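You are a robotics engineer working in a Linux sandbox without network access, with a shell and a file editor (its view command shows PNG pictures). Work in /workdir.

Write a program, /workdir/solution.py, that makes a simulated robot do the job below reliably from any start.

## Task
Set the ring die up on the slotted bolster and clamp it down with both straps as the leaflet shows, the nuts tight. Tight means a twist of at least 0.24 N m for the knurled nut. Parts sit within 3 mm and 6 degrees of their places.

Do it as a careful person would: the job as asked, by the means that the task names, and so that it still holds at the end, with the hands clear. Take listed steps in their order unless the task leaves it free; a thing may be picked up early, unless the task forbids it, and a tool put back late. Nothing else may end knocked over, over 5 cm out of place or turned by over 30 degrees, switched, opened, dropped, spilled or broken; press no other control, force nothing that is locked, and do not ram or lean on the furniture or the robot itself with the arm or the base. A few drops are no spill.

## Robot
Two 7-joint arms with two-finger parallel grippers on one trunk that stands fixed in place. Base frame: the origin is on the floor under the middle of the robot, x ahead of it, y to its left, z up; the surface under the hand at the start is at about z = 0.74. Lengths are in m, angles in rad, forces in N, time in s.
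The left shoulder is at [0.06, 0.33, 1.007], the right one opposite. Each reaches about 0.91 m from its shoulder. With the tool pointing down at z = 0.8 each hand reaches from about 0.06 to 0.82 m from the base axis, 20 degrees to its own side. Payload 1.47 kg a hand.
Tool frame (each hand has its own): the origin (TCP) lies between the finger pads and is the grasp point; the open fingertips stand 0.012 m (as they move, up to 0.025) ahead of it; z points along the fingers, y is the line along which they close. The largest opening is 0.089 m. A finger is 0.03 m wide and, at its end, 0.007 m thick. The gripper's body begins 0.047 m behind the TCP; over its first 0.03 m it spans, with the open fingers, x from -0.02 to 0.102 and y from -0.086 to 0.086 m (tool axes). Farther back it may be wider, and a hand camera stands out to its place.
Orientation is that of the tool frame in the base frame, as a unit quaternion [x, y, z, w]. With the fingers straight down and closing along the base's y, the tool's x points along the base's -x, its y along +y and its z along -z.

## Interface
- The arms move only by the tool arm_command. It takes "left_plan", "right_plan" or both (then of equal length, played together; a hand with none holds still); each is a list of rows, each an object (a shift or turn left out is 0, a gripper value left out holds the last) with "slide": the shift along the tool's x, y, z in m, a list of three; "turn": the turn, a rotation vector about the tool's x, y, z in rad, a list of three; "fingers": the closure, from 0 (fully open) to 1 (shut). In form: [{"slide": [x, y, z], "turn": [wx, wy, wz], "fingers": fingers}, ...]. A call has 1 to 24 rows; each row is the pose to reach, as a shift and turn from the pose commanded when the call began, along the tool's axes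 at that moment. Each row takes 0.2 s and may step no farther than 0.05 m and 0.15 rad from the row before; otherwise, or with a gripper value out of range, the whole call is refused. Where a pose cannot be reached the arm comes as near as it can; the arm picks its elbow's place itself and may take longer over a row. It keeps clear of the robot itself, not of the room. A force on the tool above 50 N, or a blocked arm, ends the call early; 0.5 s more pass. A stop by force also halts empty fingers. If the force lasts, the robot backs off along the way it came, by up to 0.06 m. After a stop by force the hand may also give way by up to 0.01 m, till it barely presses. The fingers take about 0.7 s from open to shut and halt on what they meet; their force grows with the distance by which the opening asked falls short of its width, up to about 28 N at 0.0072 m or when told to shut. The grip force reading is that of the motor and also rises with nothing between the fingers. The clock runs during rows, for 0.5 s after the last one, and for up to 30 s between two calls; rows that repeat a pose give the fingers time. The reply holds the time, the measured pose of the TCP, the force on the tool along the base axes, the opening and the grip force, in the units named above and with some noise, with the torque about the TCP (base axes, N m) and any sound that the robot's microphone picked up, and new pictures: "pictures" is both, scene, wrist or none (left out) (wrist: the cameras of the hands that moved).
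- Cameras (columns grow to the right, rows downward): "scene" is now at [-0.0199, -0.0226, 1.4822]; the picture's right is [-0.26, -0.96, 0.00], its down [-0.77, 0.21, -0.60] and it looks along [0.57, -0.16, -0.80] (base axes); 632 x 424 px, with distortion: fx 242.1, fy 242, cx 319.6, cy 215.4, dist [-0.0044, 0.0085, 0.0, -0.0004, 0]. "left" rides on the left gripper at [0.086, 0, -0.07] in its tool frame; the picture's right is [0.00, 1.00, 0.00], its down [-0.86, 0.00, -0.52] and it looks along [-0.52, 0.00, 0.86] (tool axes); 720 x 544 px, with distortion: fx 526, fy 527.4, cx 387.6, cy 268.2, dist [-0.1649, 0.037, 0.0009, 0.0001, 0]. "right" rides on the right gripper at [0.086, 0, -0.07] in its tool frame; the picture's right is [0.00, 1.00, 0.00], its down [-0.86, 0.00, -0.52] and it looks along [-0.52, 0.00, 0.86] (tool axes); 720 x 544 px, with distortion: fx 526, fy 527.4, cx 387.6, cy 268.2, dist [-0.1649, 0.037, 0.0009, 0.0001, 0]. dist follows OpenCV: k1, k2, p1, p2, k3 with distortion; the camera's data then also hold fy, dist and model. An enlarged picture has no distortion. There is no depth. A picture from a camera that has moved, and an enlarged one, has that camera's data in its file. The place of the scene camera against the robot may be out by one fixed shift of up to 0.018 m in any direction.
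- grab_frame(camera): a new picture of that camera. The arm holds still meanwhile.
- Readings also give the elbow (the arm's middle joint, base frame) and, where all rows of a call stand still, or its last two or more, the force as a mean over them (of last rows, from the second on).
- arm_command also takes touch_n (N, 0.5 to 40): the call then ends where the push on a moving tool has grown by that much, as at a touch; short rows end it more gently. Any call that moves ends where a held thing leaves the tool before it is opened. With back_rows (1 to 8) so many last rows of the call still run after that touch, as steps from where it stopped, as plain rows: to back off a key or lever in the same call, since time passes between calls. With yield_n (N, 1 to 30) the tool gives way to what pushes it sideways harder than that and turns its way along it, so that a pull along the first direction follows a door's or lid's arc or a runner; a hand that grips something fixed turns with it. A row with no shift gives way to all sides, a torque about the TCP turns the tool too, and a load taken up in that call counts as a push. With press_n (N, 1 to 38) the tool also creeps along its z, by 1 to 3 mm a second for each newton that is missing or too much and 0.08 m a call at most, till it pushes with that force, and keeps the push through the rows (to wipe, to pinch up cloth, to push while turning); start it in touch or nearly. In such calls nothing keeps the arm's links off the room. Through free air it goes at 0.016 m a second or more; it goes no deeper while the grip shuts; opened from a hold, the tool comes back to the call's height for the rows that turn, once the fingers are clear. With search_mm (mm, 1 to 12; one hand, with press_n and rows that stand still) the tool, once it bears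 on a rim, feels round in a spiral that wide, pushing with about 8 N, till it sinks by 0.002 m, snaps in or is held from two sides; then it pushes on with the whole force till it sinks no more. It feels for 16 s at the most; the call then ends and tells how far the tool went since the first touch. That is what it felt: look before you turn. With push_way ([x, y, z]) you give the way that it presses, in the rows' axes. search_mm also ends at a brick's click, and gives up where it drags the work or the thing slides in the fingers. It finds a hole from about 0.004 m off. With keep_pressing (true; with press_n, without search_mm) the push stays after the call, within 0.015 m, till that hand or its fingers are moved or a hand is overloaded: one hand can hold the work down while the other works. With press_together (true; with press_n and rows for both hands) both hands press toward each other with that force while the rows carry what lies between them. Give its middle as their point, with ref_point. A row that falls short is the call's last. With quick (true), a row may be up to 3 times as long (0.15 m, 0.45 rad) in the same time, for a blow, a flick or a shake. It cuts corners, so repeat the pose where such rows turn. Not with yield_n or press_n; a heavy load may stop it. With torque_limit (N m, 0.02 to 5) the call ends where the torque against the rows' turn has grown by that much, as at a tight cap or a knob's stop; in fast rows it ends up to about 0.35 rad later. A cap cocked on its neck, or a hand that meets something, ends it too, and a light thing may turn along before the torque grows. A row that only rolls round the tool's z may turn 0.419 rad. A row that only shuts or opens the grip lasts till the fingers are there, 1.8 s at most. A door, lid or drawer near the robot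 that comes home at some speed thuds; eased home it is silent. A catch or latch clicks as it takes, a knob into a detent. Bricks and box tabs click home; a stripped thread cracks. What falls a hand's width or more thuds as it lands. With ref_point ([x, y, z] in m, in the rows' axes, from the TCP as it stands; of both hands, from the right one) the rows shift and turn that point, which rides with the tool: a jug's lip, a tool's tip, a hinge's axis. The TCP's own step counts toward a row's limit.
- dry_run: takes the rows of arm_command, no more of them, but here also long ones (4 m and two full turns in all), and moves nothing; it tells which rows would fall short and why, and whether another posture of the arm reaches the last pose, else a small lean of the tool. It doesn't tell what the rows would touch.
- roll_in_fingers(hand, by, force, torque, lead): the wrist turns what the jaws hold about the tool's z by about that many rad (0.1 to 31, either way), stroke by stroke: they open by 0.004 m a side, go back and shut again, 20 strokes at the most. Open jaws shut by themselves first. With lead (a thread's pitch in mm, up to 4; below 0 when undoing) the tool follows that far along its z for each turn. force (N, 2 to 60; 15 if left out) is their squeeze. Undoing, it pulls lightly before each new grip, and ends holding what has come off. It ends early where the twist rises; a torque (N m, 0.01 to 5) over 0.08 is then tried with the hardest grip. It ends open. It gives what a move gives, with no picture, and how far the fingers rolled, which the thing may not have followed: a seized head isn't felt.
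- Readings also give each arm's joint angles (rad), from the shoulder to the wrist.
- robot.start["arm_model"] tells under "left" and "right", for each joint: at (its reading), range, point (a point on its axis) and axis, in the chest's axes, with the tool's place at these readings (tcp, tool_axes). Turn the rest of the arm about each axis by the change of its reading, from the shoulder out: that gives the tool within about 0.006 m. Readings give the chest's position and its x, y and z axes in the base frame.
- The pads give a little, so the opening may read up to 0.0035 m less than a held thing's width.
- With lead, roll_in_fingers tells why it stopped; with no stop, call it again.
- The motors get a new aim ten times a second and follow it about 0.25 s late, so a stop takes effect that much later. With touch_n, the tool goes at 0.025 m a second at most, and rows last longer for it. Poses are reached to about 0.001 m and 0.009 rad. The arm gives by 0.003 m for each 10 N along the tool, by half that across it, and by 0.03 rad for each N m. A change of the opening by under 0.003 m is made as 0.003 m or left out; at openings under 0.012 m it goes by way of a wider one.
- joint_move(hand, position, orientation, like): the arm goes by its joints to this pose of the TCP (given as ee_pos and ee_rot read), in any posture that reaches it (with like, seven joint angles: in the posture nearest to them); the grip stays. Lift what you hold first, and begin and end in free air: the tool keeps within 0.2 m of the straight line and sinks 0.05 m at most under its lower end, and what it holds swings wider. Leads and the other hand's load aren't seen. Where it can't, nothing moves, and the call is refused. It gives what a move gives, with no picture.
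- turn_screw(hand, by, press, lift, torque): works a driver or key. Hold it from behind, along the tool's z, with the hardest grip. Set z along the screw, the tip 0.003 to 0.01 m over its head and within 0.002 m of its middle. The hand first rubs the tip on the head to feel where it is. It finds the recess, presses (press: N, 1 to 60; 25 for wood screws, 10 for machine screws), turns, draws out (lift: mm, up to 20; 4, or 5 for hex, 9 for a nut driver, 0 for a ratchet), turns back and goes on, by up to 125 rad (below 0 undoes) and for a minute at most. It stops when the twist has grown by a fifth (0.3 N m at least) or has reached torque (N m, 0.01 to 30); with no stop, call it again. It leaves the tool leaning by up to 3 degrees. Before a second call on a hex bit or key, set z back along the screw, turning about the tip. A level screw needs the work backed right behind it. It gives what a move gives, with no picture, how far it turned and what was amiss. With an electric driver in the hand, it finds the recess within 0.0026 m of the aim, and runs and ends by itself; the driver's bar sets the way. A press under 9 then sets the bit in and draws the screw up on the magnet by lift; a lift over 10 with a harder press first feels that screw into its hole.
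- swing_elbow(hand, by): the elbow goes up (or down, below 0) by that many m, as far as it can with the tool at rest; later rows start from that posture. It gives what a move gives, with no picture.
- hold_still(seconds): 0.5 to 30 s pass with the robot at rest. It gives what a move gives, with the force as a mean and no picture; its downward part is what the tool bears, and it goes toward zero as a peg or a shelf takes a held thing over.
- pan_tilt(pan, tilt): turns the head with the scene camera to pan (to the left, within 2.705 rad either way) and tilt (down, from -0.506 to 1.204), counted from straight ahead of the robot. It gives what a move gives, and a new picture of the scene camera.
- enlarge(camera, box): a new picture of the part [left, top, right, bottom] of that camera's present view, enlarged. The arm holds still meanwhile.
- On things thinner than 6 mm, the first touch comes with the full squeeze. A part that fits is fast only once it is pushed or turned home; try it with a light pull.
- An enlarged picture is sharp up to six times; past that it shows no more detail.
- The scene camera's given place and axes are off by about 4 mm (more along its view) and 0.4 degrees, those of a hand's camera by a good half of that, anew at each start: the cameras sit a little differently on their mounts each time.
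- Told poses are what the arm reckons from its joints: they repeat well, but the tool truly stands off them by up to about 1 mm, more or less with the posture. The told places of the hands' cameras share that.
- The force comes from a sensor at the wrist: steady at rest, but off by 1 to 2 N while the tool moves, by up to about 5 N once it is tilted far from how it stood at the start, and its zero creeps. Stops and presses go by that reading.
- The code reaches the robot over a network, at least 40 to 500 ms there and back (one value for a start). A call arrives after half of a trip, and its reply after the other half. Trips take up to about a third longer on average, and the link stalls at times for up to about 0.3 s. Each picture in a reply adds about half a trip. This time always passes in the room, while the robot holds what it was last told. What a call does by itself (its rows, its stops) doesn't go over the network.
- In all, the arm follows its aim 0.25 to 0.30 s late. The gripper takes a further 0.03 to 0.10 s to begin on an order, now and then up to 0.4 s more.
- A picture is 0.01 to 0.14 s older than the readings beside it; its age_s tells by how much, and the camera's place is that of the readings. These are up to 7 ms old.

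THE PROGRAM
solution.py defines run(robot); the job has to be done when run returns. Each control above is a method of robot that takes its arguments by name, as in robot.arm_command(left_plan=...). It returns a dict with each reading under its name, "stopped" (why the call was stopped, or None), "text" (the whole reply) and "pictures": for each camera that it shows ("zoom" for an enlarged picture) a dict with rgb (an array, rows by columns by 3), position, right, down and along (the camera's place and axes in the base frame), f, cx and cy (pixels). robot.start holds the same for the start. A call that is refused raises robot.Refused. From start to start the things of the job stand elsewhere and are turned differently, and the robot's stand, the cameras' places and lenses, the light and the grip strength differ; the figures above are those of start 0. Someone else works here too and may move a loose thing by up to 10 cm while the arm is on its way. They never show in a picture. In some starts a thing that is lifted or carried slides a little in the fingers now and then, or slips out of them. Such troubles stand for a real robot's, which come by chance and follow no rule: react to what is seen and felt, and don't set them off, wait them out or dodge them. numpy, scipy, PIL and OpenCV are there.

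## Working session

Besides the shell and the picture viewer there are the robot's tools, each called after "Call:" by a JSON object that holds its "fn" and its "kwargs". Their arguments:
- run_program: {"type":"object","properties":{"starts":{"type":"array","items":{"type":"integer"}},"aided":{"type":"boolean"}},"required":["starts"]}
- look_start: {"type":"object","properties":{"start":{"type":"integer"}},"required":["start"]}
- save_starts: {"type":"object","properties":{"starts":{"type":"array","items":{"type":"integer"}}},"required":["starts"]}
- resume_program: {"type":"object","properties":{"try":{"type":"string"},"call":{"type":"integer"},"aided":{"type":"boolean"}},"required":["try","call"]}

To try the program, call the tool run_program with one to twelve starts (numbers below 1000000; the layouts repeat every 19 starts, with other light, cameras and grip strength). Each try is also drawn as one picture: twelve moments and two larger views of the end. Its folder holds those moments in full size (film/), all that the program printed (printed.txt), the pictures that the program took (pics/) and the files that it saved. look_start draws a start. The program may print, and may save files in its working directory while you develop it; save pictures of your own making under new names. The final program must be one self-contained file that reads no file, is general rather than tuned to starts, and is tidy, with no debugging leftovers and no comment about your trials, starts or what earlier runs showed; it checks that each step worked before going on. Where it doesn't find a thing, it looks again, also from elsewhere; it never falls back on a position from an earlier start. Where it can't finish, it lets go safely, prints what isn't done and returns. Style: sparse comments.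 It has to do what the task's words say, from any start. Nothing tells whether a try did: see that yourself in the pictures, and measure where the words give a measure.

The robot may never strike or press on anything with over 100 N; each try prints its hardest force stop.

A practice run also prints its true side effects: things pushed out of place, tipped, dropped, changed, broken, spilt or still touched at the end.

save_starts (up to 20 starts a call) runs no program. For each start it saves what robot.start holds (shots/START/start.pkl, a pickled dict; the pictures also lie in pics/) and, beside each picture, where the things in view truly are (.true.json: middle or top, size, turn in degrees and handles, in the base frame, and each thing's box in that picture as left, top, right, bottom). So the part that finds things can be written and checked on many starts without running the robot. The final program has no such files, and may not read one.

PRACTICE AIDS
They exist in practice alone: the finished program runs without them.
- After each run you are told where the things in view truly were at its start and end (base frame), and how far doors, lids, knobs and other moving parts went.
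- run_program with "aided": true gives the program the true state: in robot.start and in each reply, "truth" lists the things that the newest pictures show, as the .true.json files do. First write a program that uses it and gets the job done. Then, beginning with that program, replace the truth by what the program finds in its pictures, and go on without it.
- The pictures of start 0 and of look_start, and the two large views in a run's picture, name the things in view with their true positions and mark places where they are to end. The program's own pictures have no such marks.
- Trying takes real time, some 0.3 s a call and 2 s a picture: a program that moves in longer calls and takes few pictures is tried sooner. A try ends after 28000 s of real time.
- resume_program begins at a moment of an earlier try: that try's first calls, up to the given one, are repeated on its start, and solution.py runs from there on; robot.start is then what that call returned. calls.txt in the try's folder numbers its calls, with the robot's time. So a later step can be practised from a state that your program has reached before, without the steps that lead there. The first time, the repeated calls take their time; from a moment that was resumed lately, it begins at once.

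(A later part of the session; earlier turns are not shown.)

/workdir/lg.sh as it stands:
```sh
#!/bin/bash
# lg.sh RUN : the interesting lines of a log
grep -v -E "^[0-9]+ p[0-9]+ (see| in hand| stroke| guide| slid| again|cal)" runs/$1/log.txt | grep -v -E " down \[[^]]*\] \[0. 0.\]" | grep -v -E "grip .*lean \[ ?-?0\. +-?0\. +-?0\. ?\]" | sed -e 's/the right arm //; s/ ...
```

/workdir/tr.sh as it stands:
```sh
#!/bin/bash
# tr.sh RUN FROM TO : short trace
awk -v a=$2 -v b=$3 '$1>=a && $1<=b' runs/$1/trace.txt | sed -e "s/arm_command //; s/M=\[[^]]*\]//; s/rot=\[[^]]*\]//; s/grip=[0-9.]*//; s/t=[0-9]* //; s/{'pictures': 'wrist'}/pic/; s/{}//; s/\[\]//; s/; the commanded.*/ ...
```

Call:
{"fn": "run_program", "kwargs": {"starts": [100,102,106,107,109,111], "aided": true}}

```text
start 100: the program ran to its end; ended at 934 s after 372 calls; force stops 0; side effects: none; picture: runs/028_start100/film.png
truly, at the start (base frame, m): die holder middle [0.423, 0.025, 0.749], turned 58.0 degrees; ring die middle [0.474, -0.126, 0.754], turned -60.0 degrees; tee bolt middle [0.499, 0.193, 0.776], turned -103.0 degrees; heel block middle [0.582, 0.054, 0.75], turned 83.0 degrees; clamp strap middle [0.42, 0.167, 0.746], turned 169.0 degrees; thick washer middle [0.503, -0.045, 0.744], turned -170.0 degrees; tee bolt middle [0.444, -0.319, 0.776], turned 90.0 degrees; heel block middle [0.673, -0.295, 0.75], turned 140.0 degrees; clamp strap middle [0.6, -0.311, 0.746], turned -90.0 degrees; thick washer middle [0.418, -0.171, 0.744], turned -72.0 degrees; knurled nut middle [0.669, 0.05, 0.749], turned -175.0 degrees; knurled nut middle [0.428, -0.384, 0.749], turned 128.0 degrees; clip carton middle [0.468, 0.27, 0.749], turned 0.0 degrees; slotted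 bolster middle [0.589, -0.11, 0.76], turned -90.0 degrees; tag carton middle [0.578, 0.27, 0.749], turned 0.0 degrees
truly, at the end (base frame, m): die holder middle [0.598, -0.11, 0.777], turned 90.0 degrees; ring die middle [0.598, -0.11, 0.782], turned -30.0 degrees; clamp strap middle [0.599, -0.038, 0.792], turned 90.0 degrees; thick washer middle [0.598, -0.181, 0.802], turned 99.0 degrees; tee bolt middle [0.598, -0.181, 0.784], turned 180.0 degrees; clamp strap middle [0.599, -0.182, 0.792], turned -90.0 degrees; thick washer middle [0.521, -0.198, 0.744], turned -32.0 degrees; knurled nut middle [0.428, -0.384, 0.749], turned 128.0 degrees; brown mailer front wall middle [0.421, 0.54, 0.741], turned to 0.0 degrees (shut 90.0, open 0.0); brown mailer right front ear middle [0.422, 0.419, 0.741], turned to -0.0 degrees (shut 90.0, open 0.0); brown mailer left front ear middle [0.422, 0.661, 0.741], turned to -0.0 degrees (shut 90.0, open 0.0); brown mailer middle [0.511, 0.54, 0.741], turned -90.0 degrees; brown mailer right outer wall middle [0.511, 0.41, 0.741], turned to -0.0 degrees (shut 90.0, open 0.0); ear defenders middle [0.15, -0.8, 1.001], turned 170.0 degrees; brown mailer right inner wall middle [0.511, 0.341, 0.741], turned to 0.0 degrees (shut 90.0, open 0.0)
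truly, parts that move: brown mailer front wall turns from 90 (shut) to 0 (open) degrees: 0 at the start, 0 to 0 on the way, 0 at the end; brown mailer right front ear turns from 90 (shut) to 0 (open) degrees: -0 at the start, -0 to -0 on the way, -0 at the end; brown mailer left front ear turns from 90 (shut) to 0 (open) degrees: -0 at the start, -0 to -0 on the way, -0 at the end; brown mailer right inner wall turns from 90 (shut) to 0 (open) degrees: 0 at the start, 0 to 0 on the way, 0 at the end; brown mailer right wall top turns from 90 (shut) to 0 (open) degrees: 0 at the start, 0 to 0 on the way, 0 at the end; brown mailer right outer wall turns from 90 (shut) to 0 (open) degrees: -0 at the start, -0 to -0 on the way, -0 at the end; brown mailer right back ear turns from 90 (shut) to 0 (open) degrees: 0 at the start, 0 to 0 on the way, 0 at the end; brown mailer right lid wing turns from 90 (shut) to 0 (open) degrees: 0 at the start, 0 to 0 on the way, 0 at the end
Stopped: the washer cannot be taken.
Not done: left washer, right nut, left nut.

start 102: the program ran to its end; ended at 994 s after 423 calls; force stops 0; side effects: none; picture: runs/028_start102/film.png
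truly, at the start (base frame, m): die holder middle [0.312, -0.298, 0.749], turned -104.0 degrees; ring die middle [0.344, 0.019, 0.754], turned 57.0 degrees; tee bolt middle [0.273, -0.142, 0.776], turned -30.0 degrees; heel block middle [0.243, 0.022, 0.75], turned 172.0 degrees; clamp strap middle [0.317, 0.135, 0.746], turned 86.0 degrees; thick washer middle [0.348, -0.112, 0.744], turned -76.0 degrees; tee bolt middle [0.299, -0.057, 0.776], turned 120.0 degrees; heel block middle [0.375, -0.379, 0.75], turned 101.0 degrees; clamp strap middle [0.509, -0.446, 0.746], turned -15.0 degrees; thick washer middle [0.448, -0.379, 0.744], turned 71.0 degrees; knurled nut middle [0.387, 0.129, 0.749], turned -42.0 degrees; knurled nut middle [0.513, -0.328, 0.749], turned -20.0 degrees; slotted bolster middle [0.439, -0.16, 0.76], turned -90.0 degrees; leaflet middle [0.699, -0.289, 0.873], turned -85.0 degrees; tag carton middle [0.428, 0.22, 0.749], turned 0.0 degrees; clip carton middle [0.318, 0.22, 0.749], turned 0.0 degrees
truly, at the end (base frame, m): die holder middle [0.448, -0.16, 0.777], turned -90.0 degrees; ring die middle [0.449, -0.16, 0.782], turned -38.0 degrees; tee bolt middle [0.447, -0.088, 0.785], turned -93.0 degrees; heel block middle [0.447, -0.266, 0.775], turned 90.0 degrees; clamp strap middle [0.448, -0.232, 0.792], turned 90.0 degrees; tee bolt middle [0.448, -0.232, 0.785], turned 177.0 degrees; heel block middle [0.449, -0.053, 0.775], turned -90.0 degrees; clamp strap middle [0.447, -0.088, 0.792], turned 90.0 degrees; knurled nut middle [0.447, -0.088, 0.815], turned -167.0 degrees; knurled nut middle [0.448, -0.232, 0.815], turned -28.0 degrees; brown mailer front wall middle [0.271, 0.49, 0.741], turned to 0.0 degrees (shut 90.0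, open 0.0); brown mailer middle [0.361, 0.49, 0.741], turned -90.0 degrees; brown mailer left front ear middle [0.272, 0.611, 0.741], turned to -0.0 degrees (shut 90.0, open 0.0); brown mailer right front ear middle [0.272, 0.369, 0.741], turned to -0.0 degrees (shut 90.0, open 0.0); brown mailer left outer wall middle [0.361, 0.62, 0.741], turned to -0.0 degrees (shut 90.0, open 0.0); brown mailer right outer wall middle [0.361, 0.36, 0.741], turned to -0.0 degrees (shut 90.0, open 0.0)
truly, parts that move: brown mailer front wall turns from 90 (shut) to 0 (open) degrees: 0 at the start, 0 to 0 on the way, 0 at the end; brown mailer left front ear turns from 90 (shut) to 0 (open) degrees: -0 at the start, -0 to -0 on the way, -0 at the end; brown mailer right front ear turns from 90 (shut) to 0 (open) degrees: -0 at the start, -0 to -0 on the way, -0 at the end; brown mailer right inner wall turns from 90 (shut) to 0 (open) degrees: 0 at the start, 0 to 0 on the way, 0 at the end; brown mailer right wall top turns from 90 (shut) to 0 (open) degrees: 0 at the start, 0 to 0 on the way, 0 at the end; brown mailer left outer wall turns from 90 (shut) to 0 (open) degrees: -0 at the start, -0 to -0 on the way, -0 at the end; brown mailer right outer wall turns from 90 (shut) to 0 (open) degrees: -0 at the start, -0 to -0 on the way, -0 at the end
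419 p96 DONE
The die is set up and clamped.

start 106: the program ran to its end; ended at 1716 s after 704 calls; force stops 0; side effects: none; picture: runs/028_start106/film.png
truly, at the start (base frame, m): die holder middle [0.442, -0.014, 0.749], turned 76.0 degrees; ring die middle [0.586, -0.325, 0.754], turned -55.0 degrees; tee bolt middle [0.487, -0.101, 0.776], turned 133.0 degrees; heel block middle [0.471, 0.147, 0.75], turned 45.0 degrees; clamp strap middle [0.595, 0.125, 0.746], turned 165.0 degrees; thick washer middle [0.694, -0.036, 0.744], turned -58.0 degrees; tee bolt middle [0.741, -0.173, 0.776], turned -50.0 degrees; heel block middle [0.417, -0.151, 0.75], turned -48.0 degrees; clamp strap middle [0.445, -0.35, 0.746], turned -98.0 degrees; thick washer middle [0.702, -0.255, 0.744], turned -19.0 degrees; knurled nut middle [0.707, 0.152, 0.749], turned 34.0 degrees; knurled nut middle [0.481, -0.252, 0.749], turned 54.0 degrees; slotted bolster middle [0.589, -0.11, 0.76], turned -90.0 degrees; clip carton middle [0.468, 0.27, 0.749], turned 0.0 degrees; tag carton middle [0.578, 0.27, 0.749], turned 0.0 degrees
truly, at the end (base frame, m): die holder middle [0.598, -0.11, 0.777], turned 90.0 degrees; tee bolt middle [0.598, -0.038, 0.785], turned 177.0 degrees; clamp strap middle [0.599, -0.037, 0.792], turned 90.0 degrees; thick washer middle [0.599, -0.038, 0.802], turned -129.0 degrees; heel block middle [0.598, -0.003, 0.775], turned 90.0 degrees; knurled nut middle [0.598, -0.038, 0.815], turned -57.0 degrees; brown mailer front wall middle [0.421, 0.54, 0.741], turned to 0.0 degrees (shut 90.0, open 0.0); brown mailer right front ear middle [0.422, 0.419, 0.741], turned to -0.0 degrees (shut 90.0, open 0.0); brown mailer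 left front ear middle [0.422, 0.661, 0.741], turned to -0.0 degrees (shut 90.0, open 0.0); brown mailer middle [0.511, 0.54, 0.741], turned -90.0 degrees; brown mailer right outer wall middle [0.511, 0.41, 0.741], turned to -0.0 degrees (shut 90.0, open 0.0); brown mailer right wall top middle [0.511, 0.375, 0.741], turned to 0.0 degrees (shut 90.0, open 0.0); ear defenders middle [0.15, -0.8, 1.001], turned 170.0 degrees; brown mailer right inner wall middle [0.511, 0.341, 0.741], turned to 0.0 degrees (shut 90.0, open 0.0)
truly, parts that move: brown mailer front wall turns from 90 (shut) to 0 (open) degrees: 0 at the start, 0 to 0 on the way, 0 at the end; brown mailer right front ear turns from 90 (shut) to 0 (open) degrees: -0 at the start, -0 to -0 on the way, -0 at the end; brown mailer left front ear turns from 90 (shut) to 0 (open) degrees: -0 at the start, -0 to -0 on the way, -0 at the end; brown mailer right inner wall turns from 90 (shut) to 0 (open) degrees: 0 at the start, 0 to 0 on the way, 0 at the end; brown mailer right wall top turns from 90 (shut) to 0 (open) degrees: 0 at the start, 0 to 0 on the way, 0 at the end; brown mailer right outer wall turns from 90 (shut) to 0 (open) degrees: -0 at the start, -0 to -0 on the way, -0 at the end; brown mailer right back ear turns from 90 (shut) to 0 (open) degrees: 0 at the start, 0 to 0 on the way, 0 at the end; brown mailer right lid wing turns from 90 (shut) to 0 (open) degrees: 0 at the start, 0 to 0 on the way, 0 at the end
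701 p156 DONE
The die is set up and clamped.

start 107: the program ran to its end; ended at 1107 s after 492 calls; force stops 0; side effects: none; picture: runs/028_start107/film.png
truly, at the start (base frame, m): die holder middle [0.48, -0.393, 0.749], turned -21.0 degrees; ring die middle [0.371, -0.223, 0.754], turned -67.0 degrees; tee bolt middle [0.631, 0.07, 0.776], turned 26.0 degrees; heel block middle [0.392, 0.027, 0.75], turned -62.0 degrees; clamp strap middle [0.448, 0.11, 0.746], turned -74.0 degrees; thick washer middle [0.68, 0.15, 0.744], turned 55.0 degrees; tee bolt middle [0.396, -0.13, 0.776], turned 157.0 degrees; heel block middle [0.403, -0.314, 0.75], turned -5.0 degrees; clamp strap middle [0.625, -0.271, 0.746], turned 75.0 degrees; thick washer middle [0.588, -0.184, 0.744], turned -20.0 degrees; knurled nut middle [0.542, -0.308, 0.749], turned -12.0 degrees; slotted bolster middle [0.489, -0.11, 0.76], turned -90.0 degrees; tag carton middle [0.478, 0.27, 0.749], turned 0.0 degrees; clip carton middle [0.368, 0.27, 0.749], turned 0.0 degrees; brown mailer right inner wall middle [0.411, 0.341, 0.741], turned to 0.0 degrees (shut 90.0, open 0.0); leaflet middle [0.804, -0.154, 0.873], turned -96.0 degrees
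truly, at the end (base frame, m): die holder middle [0.498, -0.11, 0.777], turned 90.0 degrees; clamp strap middle [0.498, -0.038, 0.792], turned 90.0 degrees; thick washer middle [0.498, -0.038, 0.802], turned 12.0 degrees; heel block middle [0.498, -0.003, 0.775], turned 90.0 degrees; brown mailer front wall middle [0.321, 0.54, 0.741], turned to 0.0 degrees (shut 90.0, open 0.0); brown mailer right front ear middle [0.322, 0.419, 0.741], turned to -0.0 degrees (shut 90.0, open 0.0); brown mailer middle [0.411, 0.54, 0.741], turned -90.0 degrees; brown mailer left front ear middle [0.322, 0.661, 0.741], turned to -0.0 degrees (shut 90.0, open 0.0); brown mailer right outer wall middle [0.411, 0.41, 0.741], turned to -0.0 degrees (shut 90.0, open 0.0); brown mailer right inner wall middle [0.411, 0.341, 0.741], turned to 0.0 degrees (shut 90.0, open 0.0); brown mailer left outer wall middle [0.411, 0.67, 0.741], turned to -0.0 degrees (shut 90.0, open 0.0); clip carton middle [0.368, 0.27, 0.749], turned 0.0 degrees; brown mailer back wall middle [0.502, 0.54, 0.741], turned to -0.0 degrees (shut 90.0, open 0.0); brown mailer right back ear middle [0.501, 0.419, 0.741], turned to 0.0 degrees (shut 90.0, open 0.0); brown mailer left inner wall middle [0.411, 0.739, 0.741], turned to 0.0 degrees (shut 90.0, open 0.0); brown mailer left back ear middle [0.5, 0.661, 0.741], turned to 0.0 degrees (shut 90.0, open 0.0)
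truly, parts that move: brown mailer right inner wall turns from 90 (shut) to 0 (open) degrees: 0 at the start, 0 to 0 on the way, 0 at the end; brown mailer front wall turns from 90 (shut) to 0 (open) degrees: 0 at the start, 0 to 0 on the way, 0 at the end; brown mailer right front ear turns from 90 (shut) to 0 (open) degrees: -0 at the start, -0 to -0 on the way, -0 at the end; brown mailer left front ear turns from 90 (shut) to 0 (open) degrees: -0 at the start, -0 to -0 on the way, -0 at the end; brown mailer right outer wall turns from 90 (shut) to 0 (open) degrees: -0 at the start, -0 to -0 on the way, -0 at the end; brown mailer right lid wing turns from 90 (shut) to 0 (open) degrees: 0 at the start, 0 to 0 on the way, 0 at the end; brown mailer right back ear turns from 90 (shut) to 0 (open) degrees: 0 at the start, 0 to 0 on the way, 0 at the end; brown mailer left outer wall turns from 90 (shut) to 0 (open) degrees: -0 at the start, -0 to -0 on the way, -0 at the end
488 p112 DONE
The die is set up and clamped.

start 109: the program ran to its end; ended at 330 s after 158 calls; force stops 0; side effects: none; picture: runs/028_start109/film.png
truly, at the start (base frame, m): die holder middle [0.4, -0.157, 0.749], turned -90.0 degrees; ring die middle [0.468, -0.28, 0.754], turned 10.0 degrees; tee bolt middle [0.665, -0.046, 0.776], turned 67.0 degrees; heel block middle [0.711, 0.056, 0.75], turned 36.0 degrees; clamp strap middle [0.56, 0.186, 0.746], turned 109.0 degrees; thick washer middle [0.523, 0.077, 0.744], turned 156.0 degrees; tee bolt middle [0.391, -0.264, 0.776], turned 104.0 degrees; heel block middle [0.673, -0.323, 0.75], turned -155.0 degrees; clamp strap middle [0.424, -0.362, 0.746], turned -132.0 degrees; thick washer middle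 [0.333, -0.056, 0.744], turned 83.0 degrees; knurled nut middle [0.6, 0.079, 0.749], turned 66.0 degrees; knurled nut middle [0.394, -0.033, 0.749], turned 108.0 degrees; slotted bolster middle [0.539, -0.11, 0.76], turned -90.0 degrees; clip carton middle [0.418, 0.27, 0.749], turned 0.0 degrees; tag carton middle [0.528, 0.27, 0.749], turned 0.0 degrees; brown mailer right inner wall middle [0.461, 0.341, 0.741], turned to 0.0 degrees (shut 90.0, open 0.0)
truly, at the end (base frame, m): die holder middle [0.4, -0.157, 0.749], turned -90.0 degrees; ring die middle [0.468, -0.28, 0.754], turned 10.0 degrees; tee bolt middle [0.548, -0.182, 0.784], turned 3.0 degrees; heel block middle [0.711, 0.056, 0.75], turned 36.0 degrees; clamp strap middle [0.56, 0.186, 0.746], turned 109.0 degrees; thick washer middle [0.523, 0.077, 0.744], turned 156.0 degrees; tee bolt middle [0.427, 0.095, 0.776], turned 30.0 degrees; heel block middle [0.673, -0.323, 0.75], turned -155.0 degrees; clamp strap middle [0.424, -0.362, 0.746], turned -132.0 degrees; thick washer middle [0.333, -0.056, 0.744], turned 83.0 degrees; knurled nut middle [0.6, 0.079, 0.749], turned 66.0 degrees; knurled nut middle [0.394, -0.033, 0.749], turned 108.0 degrees; clip carton middle [0.418, 0.27, 0.749], turned 0.0 degrees; tag carton middle [0.528, 0.27, 0.749], turned 0.0 degrees; brown mailer right inner wall middle [0.461, 0.341, 0.741], turned to 0.0 degrees (shut 90.0, open 0.0); brown mailer right wall top middle [0.461, 0.375, 0.741], turned to 0.0 degrees (shut 90.0, open 0.0)
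truly, parts that move: brown mailer right inner wall turns from 90 (shut) to 0 (open) degrees: 0 at the start, 0 to 0 on the way, 0 at the end; brown mailer front wall turns from 90 (shut) to 0 (open) degrees: 0 at the start, 0 to 0 on the way, 0 at the end; brown mailer right front ear turns from 90 (shut) to 0 (open) degrees: -0 at the start, -0 to -0 on the way, -0 at the end; brown mailer left front ear turns from 90 (shut) to 0 (open) degrees: -0 at the start, -0 to -0 on the way, -0 at the end; brown mailer right outer wall turns from 90 (shut) to 0 (open) degrees: -0 at the start, -0 to -0 on the way, -0 at the end; brown mailer right wall top turns from 90 (shut) to 0 (open) degrees: 0 at the start, 0 to 0 on the way, 0 at the end
Stopped: the right arm fell short.
Stopped: the right arm fell short.
Not done: left bolt, holder, die, right heel, left heel, right strap, left strap, right washer, left washer, right nut, left nut.

start 111: the program ran to its end; ended at 1186 s after 439 calls; force stops 0; side effects: none; picture: runs/028_start111/film.png
truly, at the start (base frame, m): die holder middle [0.348, -0.29, 0.749], turned 4.0 degrees; ring die middle [0.309, 0.059, 0.754], turned -141.0 degrees; tee bolt middle [0.37, -0.101, 0.776], turned 102.0 degrees; heel block middle [0.606, 0.012, 0.75], turned -152.0 degrees; clamp strap middle [0.426, 0.117, 0.746], turned -57.0 degrees; thick washer middle [0.424, 0.207, 0.744], turned 52.0 degrees; tee bolt middle [0.4, -0.399, 0.776], turned -174.0 degrees; heel block middle [0.379, -0.031, 0.75], turned -164.0 degrees; clamp strap middle [0.59, -0.15, 0.746], turned 76.0 degrees; thick washer middle [0.622, -0.047, 0.744], turned -124.0 degrees; knurled nut middle [0.292, -0.052, 0.749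], turned -19.0 degrees; knurled nut middle [0.449, -0.484, 0.749], turned 112.0 degrees; slotted bolster middle [0.489, -0.11, 0.76], turned -90.0 degrees; leaflet middle [0.761, -0.14, 0.873], turned -87.0 degrees; tag carton middle [0.478, 0.27, 0.749], turned 0.0 degrees; clip carton middle [0.368, 0.27, 0.749], turned 0.0 degrees
truly, at the end (base frame, m): die holder middle [0.498, -0.11, 0.777], turned -90.0 degrees; ring die middle [0.499, -0.111, 0.782], turned 132.0 degrees; tee bolt middle [0.498, -0.182, 0.784], turned 90.0 degrees; heel block middle [0.499, -0.216, 0.777], turned -178.0 degrees; clamp strap middle [0.5, -0.037, 0.792], turned -90.0 degrees; thick washer middle [0.498, -0.181, 0.772], turned 0.0 degrees; tee bolt middle [0.499, -0.037, 0.784], turned 179.0 degrees; heel block middle [0.499, -0.004, 0.775], turned -90.0 degrees; clamp strap middle [0.573, -0.168, 0.762], turned 34.0 degrees; thick washer middle [0.622, -0.047, 0.744], turned -124.0 degrees; knurled nut middle [0.292, -0.052, 0.749], turned -19.0 degrees; knurled nut middle [0.449, -0.484, 0.749], turned 112.0 degrees; clip carton middle [0.368, 0.27, 0.749], turned 0.0 degrees; brown mailer right inner wall middle [0.411, 0.341, 0.741], turned to 0.0 degrees (shut 90.0, open 0.0); tag carton middle [0.478, 0.27, 0.749], turned 0.0 degrees; brown mailer front wall middle [0.321, 0.54, 0.741], turned to 0.0 degrees (shut 90.0, open 0.0)
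truly, parts that move: brown mailer front wall turns from 90 (shut) to 0 (open) degrees: 0 at the start, 0 to 0 on the way, 0 at the end; brown mailer right front ear turns from 90 (shut) to 0 (open) degrees: -0 at the start, -0 to -0 on the way, -0 at the end; brown mailer left front ear turns from 90 (shut) to 0 (open) degrees: -0 at the start, -0 to -0 on the way, -0 at the end; brown mailer right inner wall turns from 90 (shut) to 0 (open) degrees: 0 at the start, 0 to 0 on the way, 0 at the end; brown mailer right wall top turns from 90 (shut) to 0 (open) degrees: 0 at the start, 0 to 0 on the way, 0 at the end; brown mailer right outer wall turns from 90 (shut) to 0 (open) degrees: -0 at the start, -0 to -0 on the way, -0 at the end
Stopped: the right arm fell short.
Stopped: the right arm fell short.
Not done: right washer, left washer, right nut, left nut.
```

```bash
cd /workdir; ./lg.sh 028_start109 110 | uniq -f2 -c | tail -22; n=$(grep -m1 "fell short" runs/028_start109/log.txt | cut -d' ' -f1); ./tr.sh 028_start109 $((n-9)) $((n+5)) 150
```

```text
      1 27 p8 DROP bolt 6 12
      1 27 p8 TROUBLE the held thing left the tool
      1 27 p8 lost bolt [ 555.4 -163.2 809.4]
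      1 33 p10 tracked bolt [ 585.3 -132.8 805.2] [ 0.1 0.1 10. ] 0.64
      1 33 p10 relay bolt right 6.00
      1 42 p12 put down [0.1 0.5 1.8] lean [-0. 0.1 0. ] 2.15
      1 56 p16 down [-0.6 0.7 -0.1] [-0.2 0.3] [-0.1 0.1 0. ] 9.50
      1 61 p17 sits bolt [-0.6 0.3 0. ] [ 0. 0. -6.7] 0.74
      1 63 p18 sits bolt [-0.3 0.2 0.4] [-0.1 0. -8.5] 0.71
      1 65 p19 sits bolt [-0.3 0.2 0.1] [ 0. -0.1 -5.1] 0.76
      1 72 p21 DROP bolt 8 10
      1 72 p21 TROUBLE the held thing left the tool
      1 72 p21 lost bolt [ 472. -122.7 815. ]
      1 78 p23 tracked bolt [542.8 -42.9 771.7] [ 6.9 6.9 -2.1] 0.54
      1 78 p23 relay bolt right 2.69
      1 87 p25 put down [ 0. 0.6 -1.2] lean [-0. -0. -0.] 0.13
      1 90 p26 relay bolt right 6.00
      1 95 p27 grip bolt room 6.00 gap 9.50 lean [ 0. -5.6 -0. ] 0.12
      1 100 p28 put down [ 0.7 -0.1 -0.4] lean [-0. 11.2 0. ] 1.94
     15 102 p28 TROUBLE fell short
      1 158 p28 real time 434.97 cpu 45.18
93 p27 right pos=[432.4 95.7 826.3] F=[0.1, 0.1, -0.2] q=[ 0.67 1.09 0.37 0.81 -0.23 1.84 0.21] gap=22.7 
94 p27 right {'touch_n': 6} pos=[426.1 93.6 771.6] F=[-0.2, 0.3, -0.2] q=[ 0.66 1.11 0.37 0.93 -0.23 1.7 0.22] gap=22.7 
95 p27 right pos=[426. 93.7 771.7] F=[-0.3, 0.6, -0.3] q=[ 0.66 1.11 0.37 0.93 -0.23 1.7 0.22] gap=9.5 
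96 p27 right pos=[389.3 160.6 822.9] F=[0.0, 0.3, -0.4] q=[ 0.86 0.56 0.14 1.7 -0.09 0.88 1.84] gap=9.5 
97 p27 right pos=[364.9 144.4 822.7] F=[-0.2, -0.4, -0.3] q=[ 1.4 1.26 -0.22 0.75 -0.59 1.93 2.31] gap=9.5 
98 p28 right pic pos=[365. 144.4 822.7] F=[-0.1, -0.3, -0.4] q=[ 1.4 1.26 -0.22 0.76 -0.59 1.93 2.31] gap=9.5 
99 p28 right pos=[413.7 116.5 832.7] F=[-0.3, -0.1, -0.4] q=[ 1.35 1.14 -0.24 0.94 -0.62 1.81 2.29] gap=9.5 
100 p28 right {'touch_n': 4} pos=[414.4 117. 792.2] F=[-0.2, -0.3, 0.7] q=[ 1.34 1.23 -0.24 0.9 -0.61 1.78 2.32] gap=9.5 stopped in row 22 : the force
101 p28 right pos=[414.4 117. 792.2] F=[-0.2, -0.3, 0.4] q=[ 1.34 1.23 -0.24 0.9 -0.61 1.78 2.32] gap=19.6 
102 p28 right pos=[395.8 147. 809. ] F=[-0.1, -0.7, -0.4] q=[ 1.34 1.5 -0.3 0.37 -0.56 2.02 2.18] gap=19.6 
103 p28 right pos=[395.8 147.2 809.5] F=[-0.3, -0.4, 0.3] q=[ 1.34 1.49 -0.3 0.37 -0.56 2.02 2.18] gap=19.6 
104 p28 right pos=[360.9 149.4 826.8] F=[-0.4, -0.4, 0.6] q=[ 1.42 1.3 -0.27 0.68 -0.55 1.96 2.28] gap=19.6 
105 p28 right pos=[361.6 149.2 827.8] F=[-0.2, -0.2, 0.4] q=[ 1.42 1.29 -0.27 0.68 -0.55 1.96 2.28] gap=22.4 
106 p28 right pos=[361.6 149.2 827.8] F=[-0.3, -0.2, 0.5] q=[ 1.42 1.29 -0.27 0.68 -0.55 1.96 2.28] gap=22.4 
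107 p28 right pos=[361.6 149.2 827.8] F=[-0.1, -0.1, 0.4] q=[ 1.42 1.29 -0.27 0.68 -0.55 1.96 2.28] gap=22.4 
```

```bash
cd /workdir && ./lg.sh 028_start111 110 | uniq -f2 | awk '$1>195' | head -62; n=$(grep -m1 "fell short" runs/028_start111/log.txt | cut -d' ' -f1); ./tr.sh 028_start111 $((n-4)) $((n+3)) 150
```

```text
197 p49 relay heel right -1000.00
199 p50 lost heel [ 575.5 -106.5 748.8]
199 p50 found heel [ 575. -114.4 752.5] [9.5 3.1 0. ] 0.59
199 p50 relay heel right 6.00
204 p51 grip heel room 6.00 gap 36.00 lean [-0. -2. 0.] 0.04
209 p52 put down [0.8 0.4 1.1] lean [-0. 10. 0.] 1.44
225 p57 sits heel [-2.2 0.1 0. ] [0. 0. 0.2] 0.64
232 p59 DROP heel 13 17
232 p59 TROUBLE the held thing left the tool
232 p59 lost heel [458.8 -42.9 804. ]
238 p61 tracked heel [466.5 -30.5 785.2] [ 2.5 9.7 -0.2] 0.62
238 p61 relay heel right 5.72
248 p63 put down [ 0.4 0.1 -1.9] lean [ 0. -0. 0.] -2.04
251 p64 relay heel right 6.00
257 p65 grip heel room 6.00 gap 24.00 lean [-0. -5.6 -0. ] -0.46
262 p66 put down [-0.5 0.4 -0.4] lean [-0. 6.2 0. ] 1.43
279 p71 sits heel [-0.6 0.3 0. ] [ 0. 0. -0.2] 0.60
290 p74 rub [-0. -0.1 3.2] [ 0.2 0.1 -1.4]
294 p75 sits strap [-0.5 1.1 0. ] [0. 0. 0.1] 0.78
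301 p77 DROP strap 11 19
301 p77 TROUBLE the held thing left the tool
301 p77 lost strap [ 537.8 -177.3 820.3]
307 p79 tracked strap [ 499.4 -181.6 794. ] [ 0.2 0.2 10. ] 0.72
307 p79 relay strap right 4.90
316 p81 put down [ 0.3 -0.3 0.6] lean [ 0. 0.2 -0. ] 0.03
333 p86 sits strap [0.1 1.6 0. ] [ 0. 0. -0.1] 0.73
346 p90 sits washer [ 0.7 -0. 0. ] [0. 0. 0.] 0.17
348 p91 sits washer [ 0.8 -0.6 -0.4] [-0.1 0.1 -0. ] 0.14
351 p92 sits washer [-0.2 0.4 1.9] [0.2 0.2 0. ] 0.16
353 p93 sits washer [0. 0.3 1.4] [-0. 0.1 0. ] 0.13
353 p93 lost washer [ 498. -182.7 795.6]
353 p93 TROUBLE the washer does not sit right
364 p97 tracked washer [ 259.6 -107.5 751.6] [-6.2 0. 7.9] 0.56
364 p97 relay washer right 6.00
366 p98 lost washer [ 262.1 -107.5 748.5]
366 p98 TROUBLE the washer is not where it was
375 p101 tracked washer [ 428.9 -144.1 762.3] [8.5 0. 5.3] 0.65
375 p101 relay washer right -3.11
377 p102 lost washer [ 425.5 -144.1 760.2]
381 p104 tracked washer [271.5 136.6 763.2] [-6.4 0. 7.7] 0.66
381 p104 relay washer right 6.00
384 p105 lost washer [274.1 136.5 760.1]
384 p105 TROUBLE the washer is not where it was
389 p106 TROUBLE fell short
439 p106 real time 1603.86 cpu 126.70
385 p105 right pos=[254.1 136.9 861.1] F=[-0.9, 0.5, 0.3] q=[ 0.8 0.26 0.59 2.15 -0.95 0.91 -1.11] gap=38.4 
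386 p105 right pos=[216.2 137.3 920.5] F=[-1.0, 0.5, 0.5] q=[ 0.82 0.13 0.66 2.13 -0.77 1.01 -1.2 ] gap=38.4 
387 p105 right pos=[221.6 137.3 940.8] F=[-0.3, 0.3, 1.1] q=[ 0.64 0.13 0.63 1.99 -0.09 1.04 -1.83] gap=88.7 
388 p106 right pic pos=[221.6 137.3 940.8] F=[-0.3, 0.2, 0.9] q=[ 0.64 0.13 0.63 1.99 -0.09 1.04 -1.83] gap=88.7 
389 p106 right pos=[236.6 151.1 940.5] F=[0.1, 0.2, 1.1] q=[ 0.68 0.2 0.58 1.92 -0.12 1.06 -1.37] gap=88.7 
390 p106 right pos=[236.3 151. 940.5] F=[0.0, 0.1, 1.3] q=[ 0.68 0.19 0.58 1.92 -0.12 1.06 -1.37] gap=88.7 
391 p106 right pos=[236.3 151. 940.5] F=[0.0, 0.1, 1.1] q=[ 0.68 0.19 0.58 1.92 -0.12 1.06 -1.37] gap=88.7 
392 p106 right pos=[236.3 151. 940.5] F=[0.0, 0.3, 1.1] q=[ 0.68 0.19 0.58 1.92 -0.12 1.06 -1.37] gap=88.7 
```

```bash
cd /workdir && cat > hist.py <<'E'
"""hist.py RUN name [from to]: changes of the true poses of things of that name"""
import json,sys
run,name=sys.argv[1:3]; lo,hi=map(int,sys.argv[3:5]) if len(sys.argv)>3 else (0,999)
seen=[]
for l in open(f'/workdir/runs/{run}/truth.txt'):
    p,t=json.loads(l)
    for x in t:
        if name in x[0] and (name!='die' or 'holder' not in x[0]):
            k=(*[round(c*1e3) for c in x[1]],x[3])
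            if not any(max(abs(a-b) for a,b in zip(k,s))<=2 for s in seen[-4:]):
                seen.append(k)
                if lo<=p<=hi: print(f'p{p}',k,x[2],end=' | ')
print()
E
python3 hist.py 028_start111 heel 40 60;  python3 hist.py 028_start111 strap 76 95; ./lg.sh 028_start111 110 | awk '$1>175 && $1<200'; ./tr.sh 028_start111 328 346 110 | cut -c1-110; ls runs/028_start111 | grep -v state_; sed -n '389,391p' runs/028_start111/calls.txt
```

```text
p45 (571, -106, 758, 21) -141.0 | p48 (575, -116, 750, 0) -161.0 | p52 (535, 113, 767, 68) 135.0 | p53 (586, 63, 752, 90) -45.0 | p53 (379, -31, 750, 0) -164.0 | p56 (498, -172, 847, 90) -100.0 | p57 (499, -216, 777, 90) 171.0 | p60 (466, -29, 786, 90) -12.0 | 
p78 (573, -168, 762, 23) 34.0 | p81 (462, -318, 816, 1) 180.0 | p82 (499, -318, 746, 0) -180.0 | p85 (499, -84, 857, 0) -90.0 | p86 (500, -37, 792, 0) -90.0 | p86 (573, -168, 762, 23) 34.0 | 
179 p44 DROP heel 7 16
179 p44 TROUBLE the held thing left the tool
179 p44 lost heel [561.2 -99.9 809.8]
185 p46 tracked heel [ 571.4 -106.1 758.5] [-3.9 0.4 9.2] 0.81
185 p46 relay heel right -1000.00
185 p46 relay strap right 4.00
194 p48 put down [-0.2 0.4 0.1] lean [ 0. -0. 0.] 0.06
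197 p49 relay heel right -1000.00
199 p50 lost heel [ 575.5 -106.5 748.8]
199 p50 found heel [ 575. -114.4 752.5] [9.5 3.1 0. ] 0.59
199 p50 relay heel right 6.00
328 p85 right pos=[499.1 -38.6 853.9] F=[0.1, 0.4, -1.5] q=[ 0.5 0.32 0.09 1.97 -0.03 0.85 -0.96] gap=29.9 
329 p85 right {'touch_n': 4.5} pos=[498.8 -38.5 818.5] F=[-0.1, 0.4, -1.2] q=[ 0.55 0.38 0.04 2. -0.02 0.76 -0
330 p85 right {'touch_n': 4.5} pos=[499.4 -38.2 814.3] F=[-0.7, 0.1, -1.3] q=[ 0.55 0.39 0.04 2. -0.02 0.76 -0
331 p85 right pos=[498.9 -38.4 814.3] F=[0.1, -0.1, 0.9] q=[ 0.55 0.39 0.04 2. -0.02 0.75 -0.97] gap=39.6 
332 p85 right pos=[498.3 -38.3 884.1] F=[-0.2, 0.2, 0.7] q=[ 0.54 0.28 0.05 1.94 -0.01 0.93 -0.97] gap=39.6 
333 p86 right pic pos=[498.4 -38.5 883.6] F=[0.0, 0.4, 0.4] q=[ 0.54 0.28 0.05 1.94 -0.01 0.93 -0.97] gap=39.6
334 p86 right pos=[437.6 173.3 836.2] F=[-0.1, 0.3, 1.0] q=[ 0.78 0.68 0.2 1.47 -0.14 1. -0.94] gap=36.7 
335 p87 right pic pos=[437.7 173.1 836.5] F=[-0.2, 0.4, 1.1] q=[ 0.78 0.68 0.2 1.47 -0.14 1. -0.94] gap=36.7 
336 p87 right pos=[424. 205.8 831.9] F=[0.0, 0.3, 0.9] q=[ 0.81 0.76 0.23 1.35 -0.18 1.05 -1.05] gap=36.7 
337 p87 right {'touch_n': 6} pos=[424.4 206.2 767.1] F=[0.0, 0.4, 0.8] q=[ 0.84 0.86 0.18 1.38 -0.17 0.92 -1.0
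338 p87 right pos=[424.7 206.2 766.9] F=[0.1, 0.0, 0.7] q=[ 0.84 0.86 0.18 1.38 -0.18 0.92 -1.05] gap=24.0 
339 p88 right pic pos=[424.7 206.2 766.9] F=[-0.3, 0.3, 0.6] q=[ 0.84 0.86 0.18 1.38 -0.18 0.92 -1.05] gap=24.
340 p88 right pos=[ 475.9 -221.1 877.4] F=[-0.3, 0.3, 0.3] q=[ 0.34 -0.01 -0.08 2.33 -0.01 0.83 -0.79] gap=24.
341 p89 right pic pos=[ 476. -221.1 877.4] F=[-0.3, 0.3, 0.3] q=[ 0.34 -0.01 -0.08 2.33 -0.01 0.83 -0.79] gap=
342 p89 right pos=[ 498.1 -183.1 851.6] F=[-0.1, 0.3, 0.6] q=[ 0.37 0.14 -0.04 2.23 0.01 0.77 -0.73] gap=24.0 
343 p89 right {'touch_n': 4.5} pos=[ 497.9 -182.9 822. ] F=[0.0, 0.5, 0.4] q=[ 0.36 0.2 -0.04 2.26 0.01 0.69 -
344 p89 right pos=[ 497.9 -182.9 822.1] F=[0.0, 0.5, 0.8] q=[ 0.36 0.2 -0.04 2.26 0.01 0.69 -0.73] gap=34.3 
345 p89 right pos=[ 497.5 -183.4 892.6] F=[0.0, 0.1, 0.5] q=[ 0.36 0.06 -0.04 2.19 0. 0.89 -0.73] gap=34.3 
346 p90 right pic pos=[ 497.6 -183.3 892.4] F=[0.0, 0.0, 0.8] q=[ 0.36 0.07 -0.04 2.19 0. 0.89 -0.73] gap=34.3
calls.txt
film
film.png
log.txt
pics
printed.txt
solution.py
trace.txt
truth.txt
389 1121.5 s arm_command
390 1122.8 s arm_command
391 1124.0 s arm_command
```

```bash
cd /workdir && cat > solution.py <<'E'
import numpy as np
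from scipy.spatial.transform import Rotation as R
def run(robot):
    s = robot.start
    T = R.from_quat(s['right_ee_rot']).as_matrix()
    print(s['right_ee_pos'], s['right_joint angles'], s['right_elbow'], s['left_ee_pos'], s['left_elbow'])
    print(s['text'][:300])
    for name, d in dict(up=(0, 0, .04), fwd=(.04, 0, 0), right=(0, -.04, 0), back=(-.04, 0, 0)).items():
        r = robot.dry_run(right_plan=[{'slide': (T.T @ d).tolist()}])
        print(name, r['text'][:260].replace('\n', ' '))
    r = robot.dry_run(right_plan=[{'turn': [0, 0, 0.14]}]); print('roll', r['text'][:260].replace('\n', ' '))
E
```

```text
(no output)
```

Call:
{"fn": "resume_program", "kwargs": {"try": "028_start109", "call": 106}}

```text
start 109: the program ran to its end; ended at 278 s after 5 calls; force stops 0; side effects: none; picture: runs/029_start109/film.png
truly, at the start (base frame, m): die holder middle [0.4, -0.157, 0.749], turned -90.0 degrees; ring die middle [0.468, -0.28, 0.754], turned 10.0 degrees; tee bolt middle [0.665, -0.046, 0.776], turned 67.0 degrees; heel block middle [0.711, 0.056, 0.75], turned 36.0 degrees; clamp strap middle [0.56, 0.186, 0.746], turned 109.0 degrees; thick washer middle [0.523, 0.077, 0.744], turned 156.0 degrees; tee bolt middle [0.391, -0.264, 0.776], turned 104.0 degrees; heel block middle [0.673, -0.323, 0.75], turned -155.0 degrees; clamp strap middle [0.424, -0.362, 0.746], turned -132.0 degrees; thick washer middle [0.333, -0.056, 0.744], turned 83.0 degrees; knurled nut middle [0.6, 0.079, 0.749], turned 66.0 degrees; knurled nut middle [0.394, -0.033, 0.749], turned 108.0 degrees; slotted bolster middle [0.539, -0.11, 0.76], turned -90.0 degrees; clip carton middle [0.418, 0.27, 0.749], turned 0.0 degrees; tag carton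 middle [0.528, 0.27, 0.749], turned 0.0 degrees; brown mailer right inner wall middle [0.461, 0.341, 0.741], turned to 0.0 degrees (shut 90.0, open 0.0)
truly, at the end (base frame, m): die holder middle [0.4, -0.157, 0.749], turned -90.0 degrees; ring die middle [0.468, -0.28, 0.754], turned 10.0 degrees; tee bolt middle [0.548, -0.182, 0.784], turned 3.0 degrees; heel block middle [0.711, 0.056, 0.75], turned 36.0 degrees; clamp strap middle [0.56, 0.186, 0.746], turned 109.0 degrees; thick washer middle [0.523, 0.077, 0.744], turned 156.0 degrees; tee bolt middle [0.427, 0.095, 0.776], turned 30.0 degrees; heel block middle [0.673, -0.323, 0.75], turned -155.0 degrees; clamp strap middle [0.424, -0.362, 0.746], turned -132.0 degrees; thick washer middle [0.333, -0.056, 0.744], turned 83.0 degrees; knurled nut middle [0.6, 0.079, 0.749], turned 66.0 degrees; knurled nut middle [0.394, -0.033, 0.749], turned 108.0 degrees; clip carton middle [0.418, 0.27, 0.749], turned 0.0 degrees; tag carton middle [0.528, 0.27, 0.749], turned 0.0 degrees; brown mailer right inner wall middle [0.461, 0.341, 0.741], turned to 0.0 degrees (shut 90.0, open 0.0); brown mailer right wall top middle [0.461, 0.375, 0.741], turned to 0.0 degrees (shut 90.0, open 0.0)
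truly, parts that move: brown mailer right inner wall turns from 90 (shut) to 0 (open) degrees: 0 at the start, 0 to 0 on the way, 0 at the end; brown mailer front wall turns from 90 (shut) to 0 (open) degrees: 0 at the start, 0 to 0 on the way, 0 at the end; brown mailer right front ear turns from 90 (shut) to 0 (open) degrees: -0 at the start, -0 to -0 on the way, -0 at the end; brown mailer left front ear turns from 90 (shut) to 0 (open) degrees: -0 at the start, -0 to -0 on the way, -0 at the end; brown mailer right wall top turns from 90 (shut) to 0 (open) degrees: 0 at the start, 0 to 0 on the way, 0 at the end
[0.3615, 0.1491, 0.8277] [1.421, 1.293, -0.271, 0.684, -0.55, 1.963, 2.278] [0.1182, -0.04, 1.0381] [0.2507, 0.4997, 1.0702] [-0.0721, 0.2278, 1.254]
time: 277.1
left_ee_pos: [0.2507, 0.4997, 1.0702]
left_ee_rot: [-0.706, 0.708, -0.001, 0.0]
left_force: [-0.2, 0.5, -0.2]
left_mean force: [-0.2, 0.48, -0.21]
left_moment: [-0.06, -0.03, 0.0]
left_finger_gap: 0.0888
left_finger_force: 0.0
left_joint angles: [-0.67, -0.77, -0.038, 2.382, -0.024, 1.52
up right hand would fall short: row 1 (row 1: the arm would meet the other arm; short by 0.04 m and 0.0 rad; no clear posture reaches the last pose from here; it does with the tool turned by [0.192, 0.017, 0.175] rad about the base axes)
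fwd every row is in reach
right every row is in reach
back right hand would fall short: row 1 (row 1: the arm would meet the other arm; short by 0.04 m and 0.0 rad; no clear posture reaches the last pose from here; it does with the tool turned by [0.454, 0.262, 0.0] rad about the base axes)
roll every row is in reach
```

```bash
cd /workdir && ls runs/028_start102/film | head -3; python3 - <<'E'
from PIL import Image
import glob
ims=[Image.open(sorted(glob.glob(f'/workdir/runs/{r}/film/*'))[3]).convert('RGB') for r in ('028_start102','028_start106')]
ims=[im.resize((640,int(640*im.height/im.width))) for im in ims]
M=Image.new('RGB',(1280,ims[0].height)); M.paste(ims[0],(0,0)); M.paste(ims[1],(640,0)); M.save('/workdir/dbg/a.png')
E
```

```text
00_0s.png
01_27s.png
02_101s.png
```

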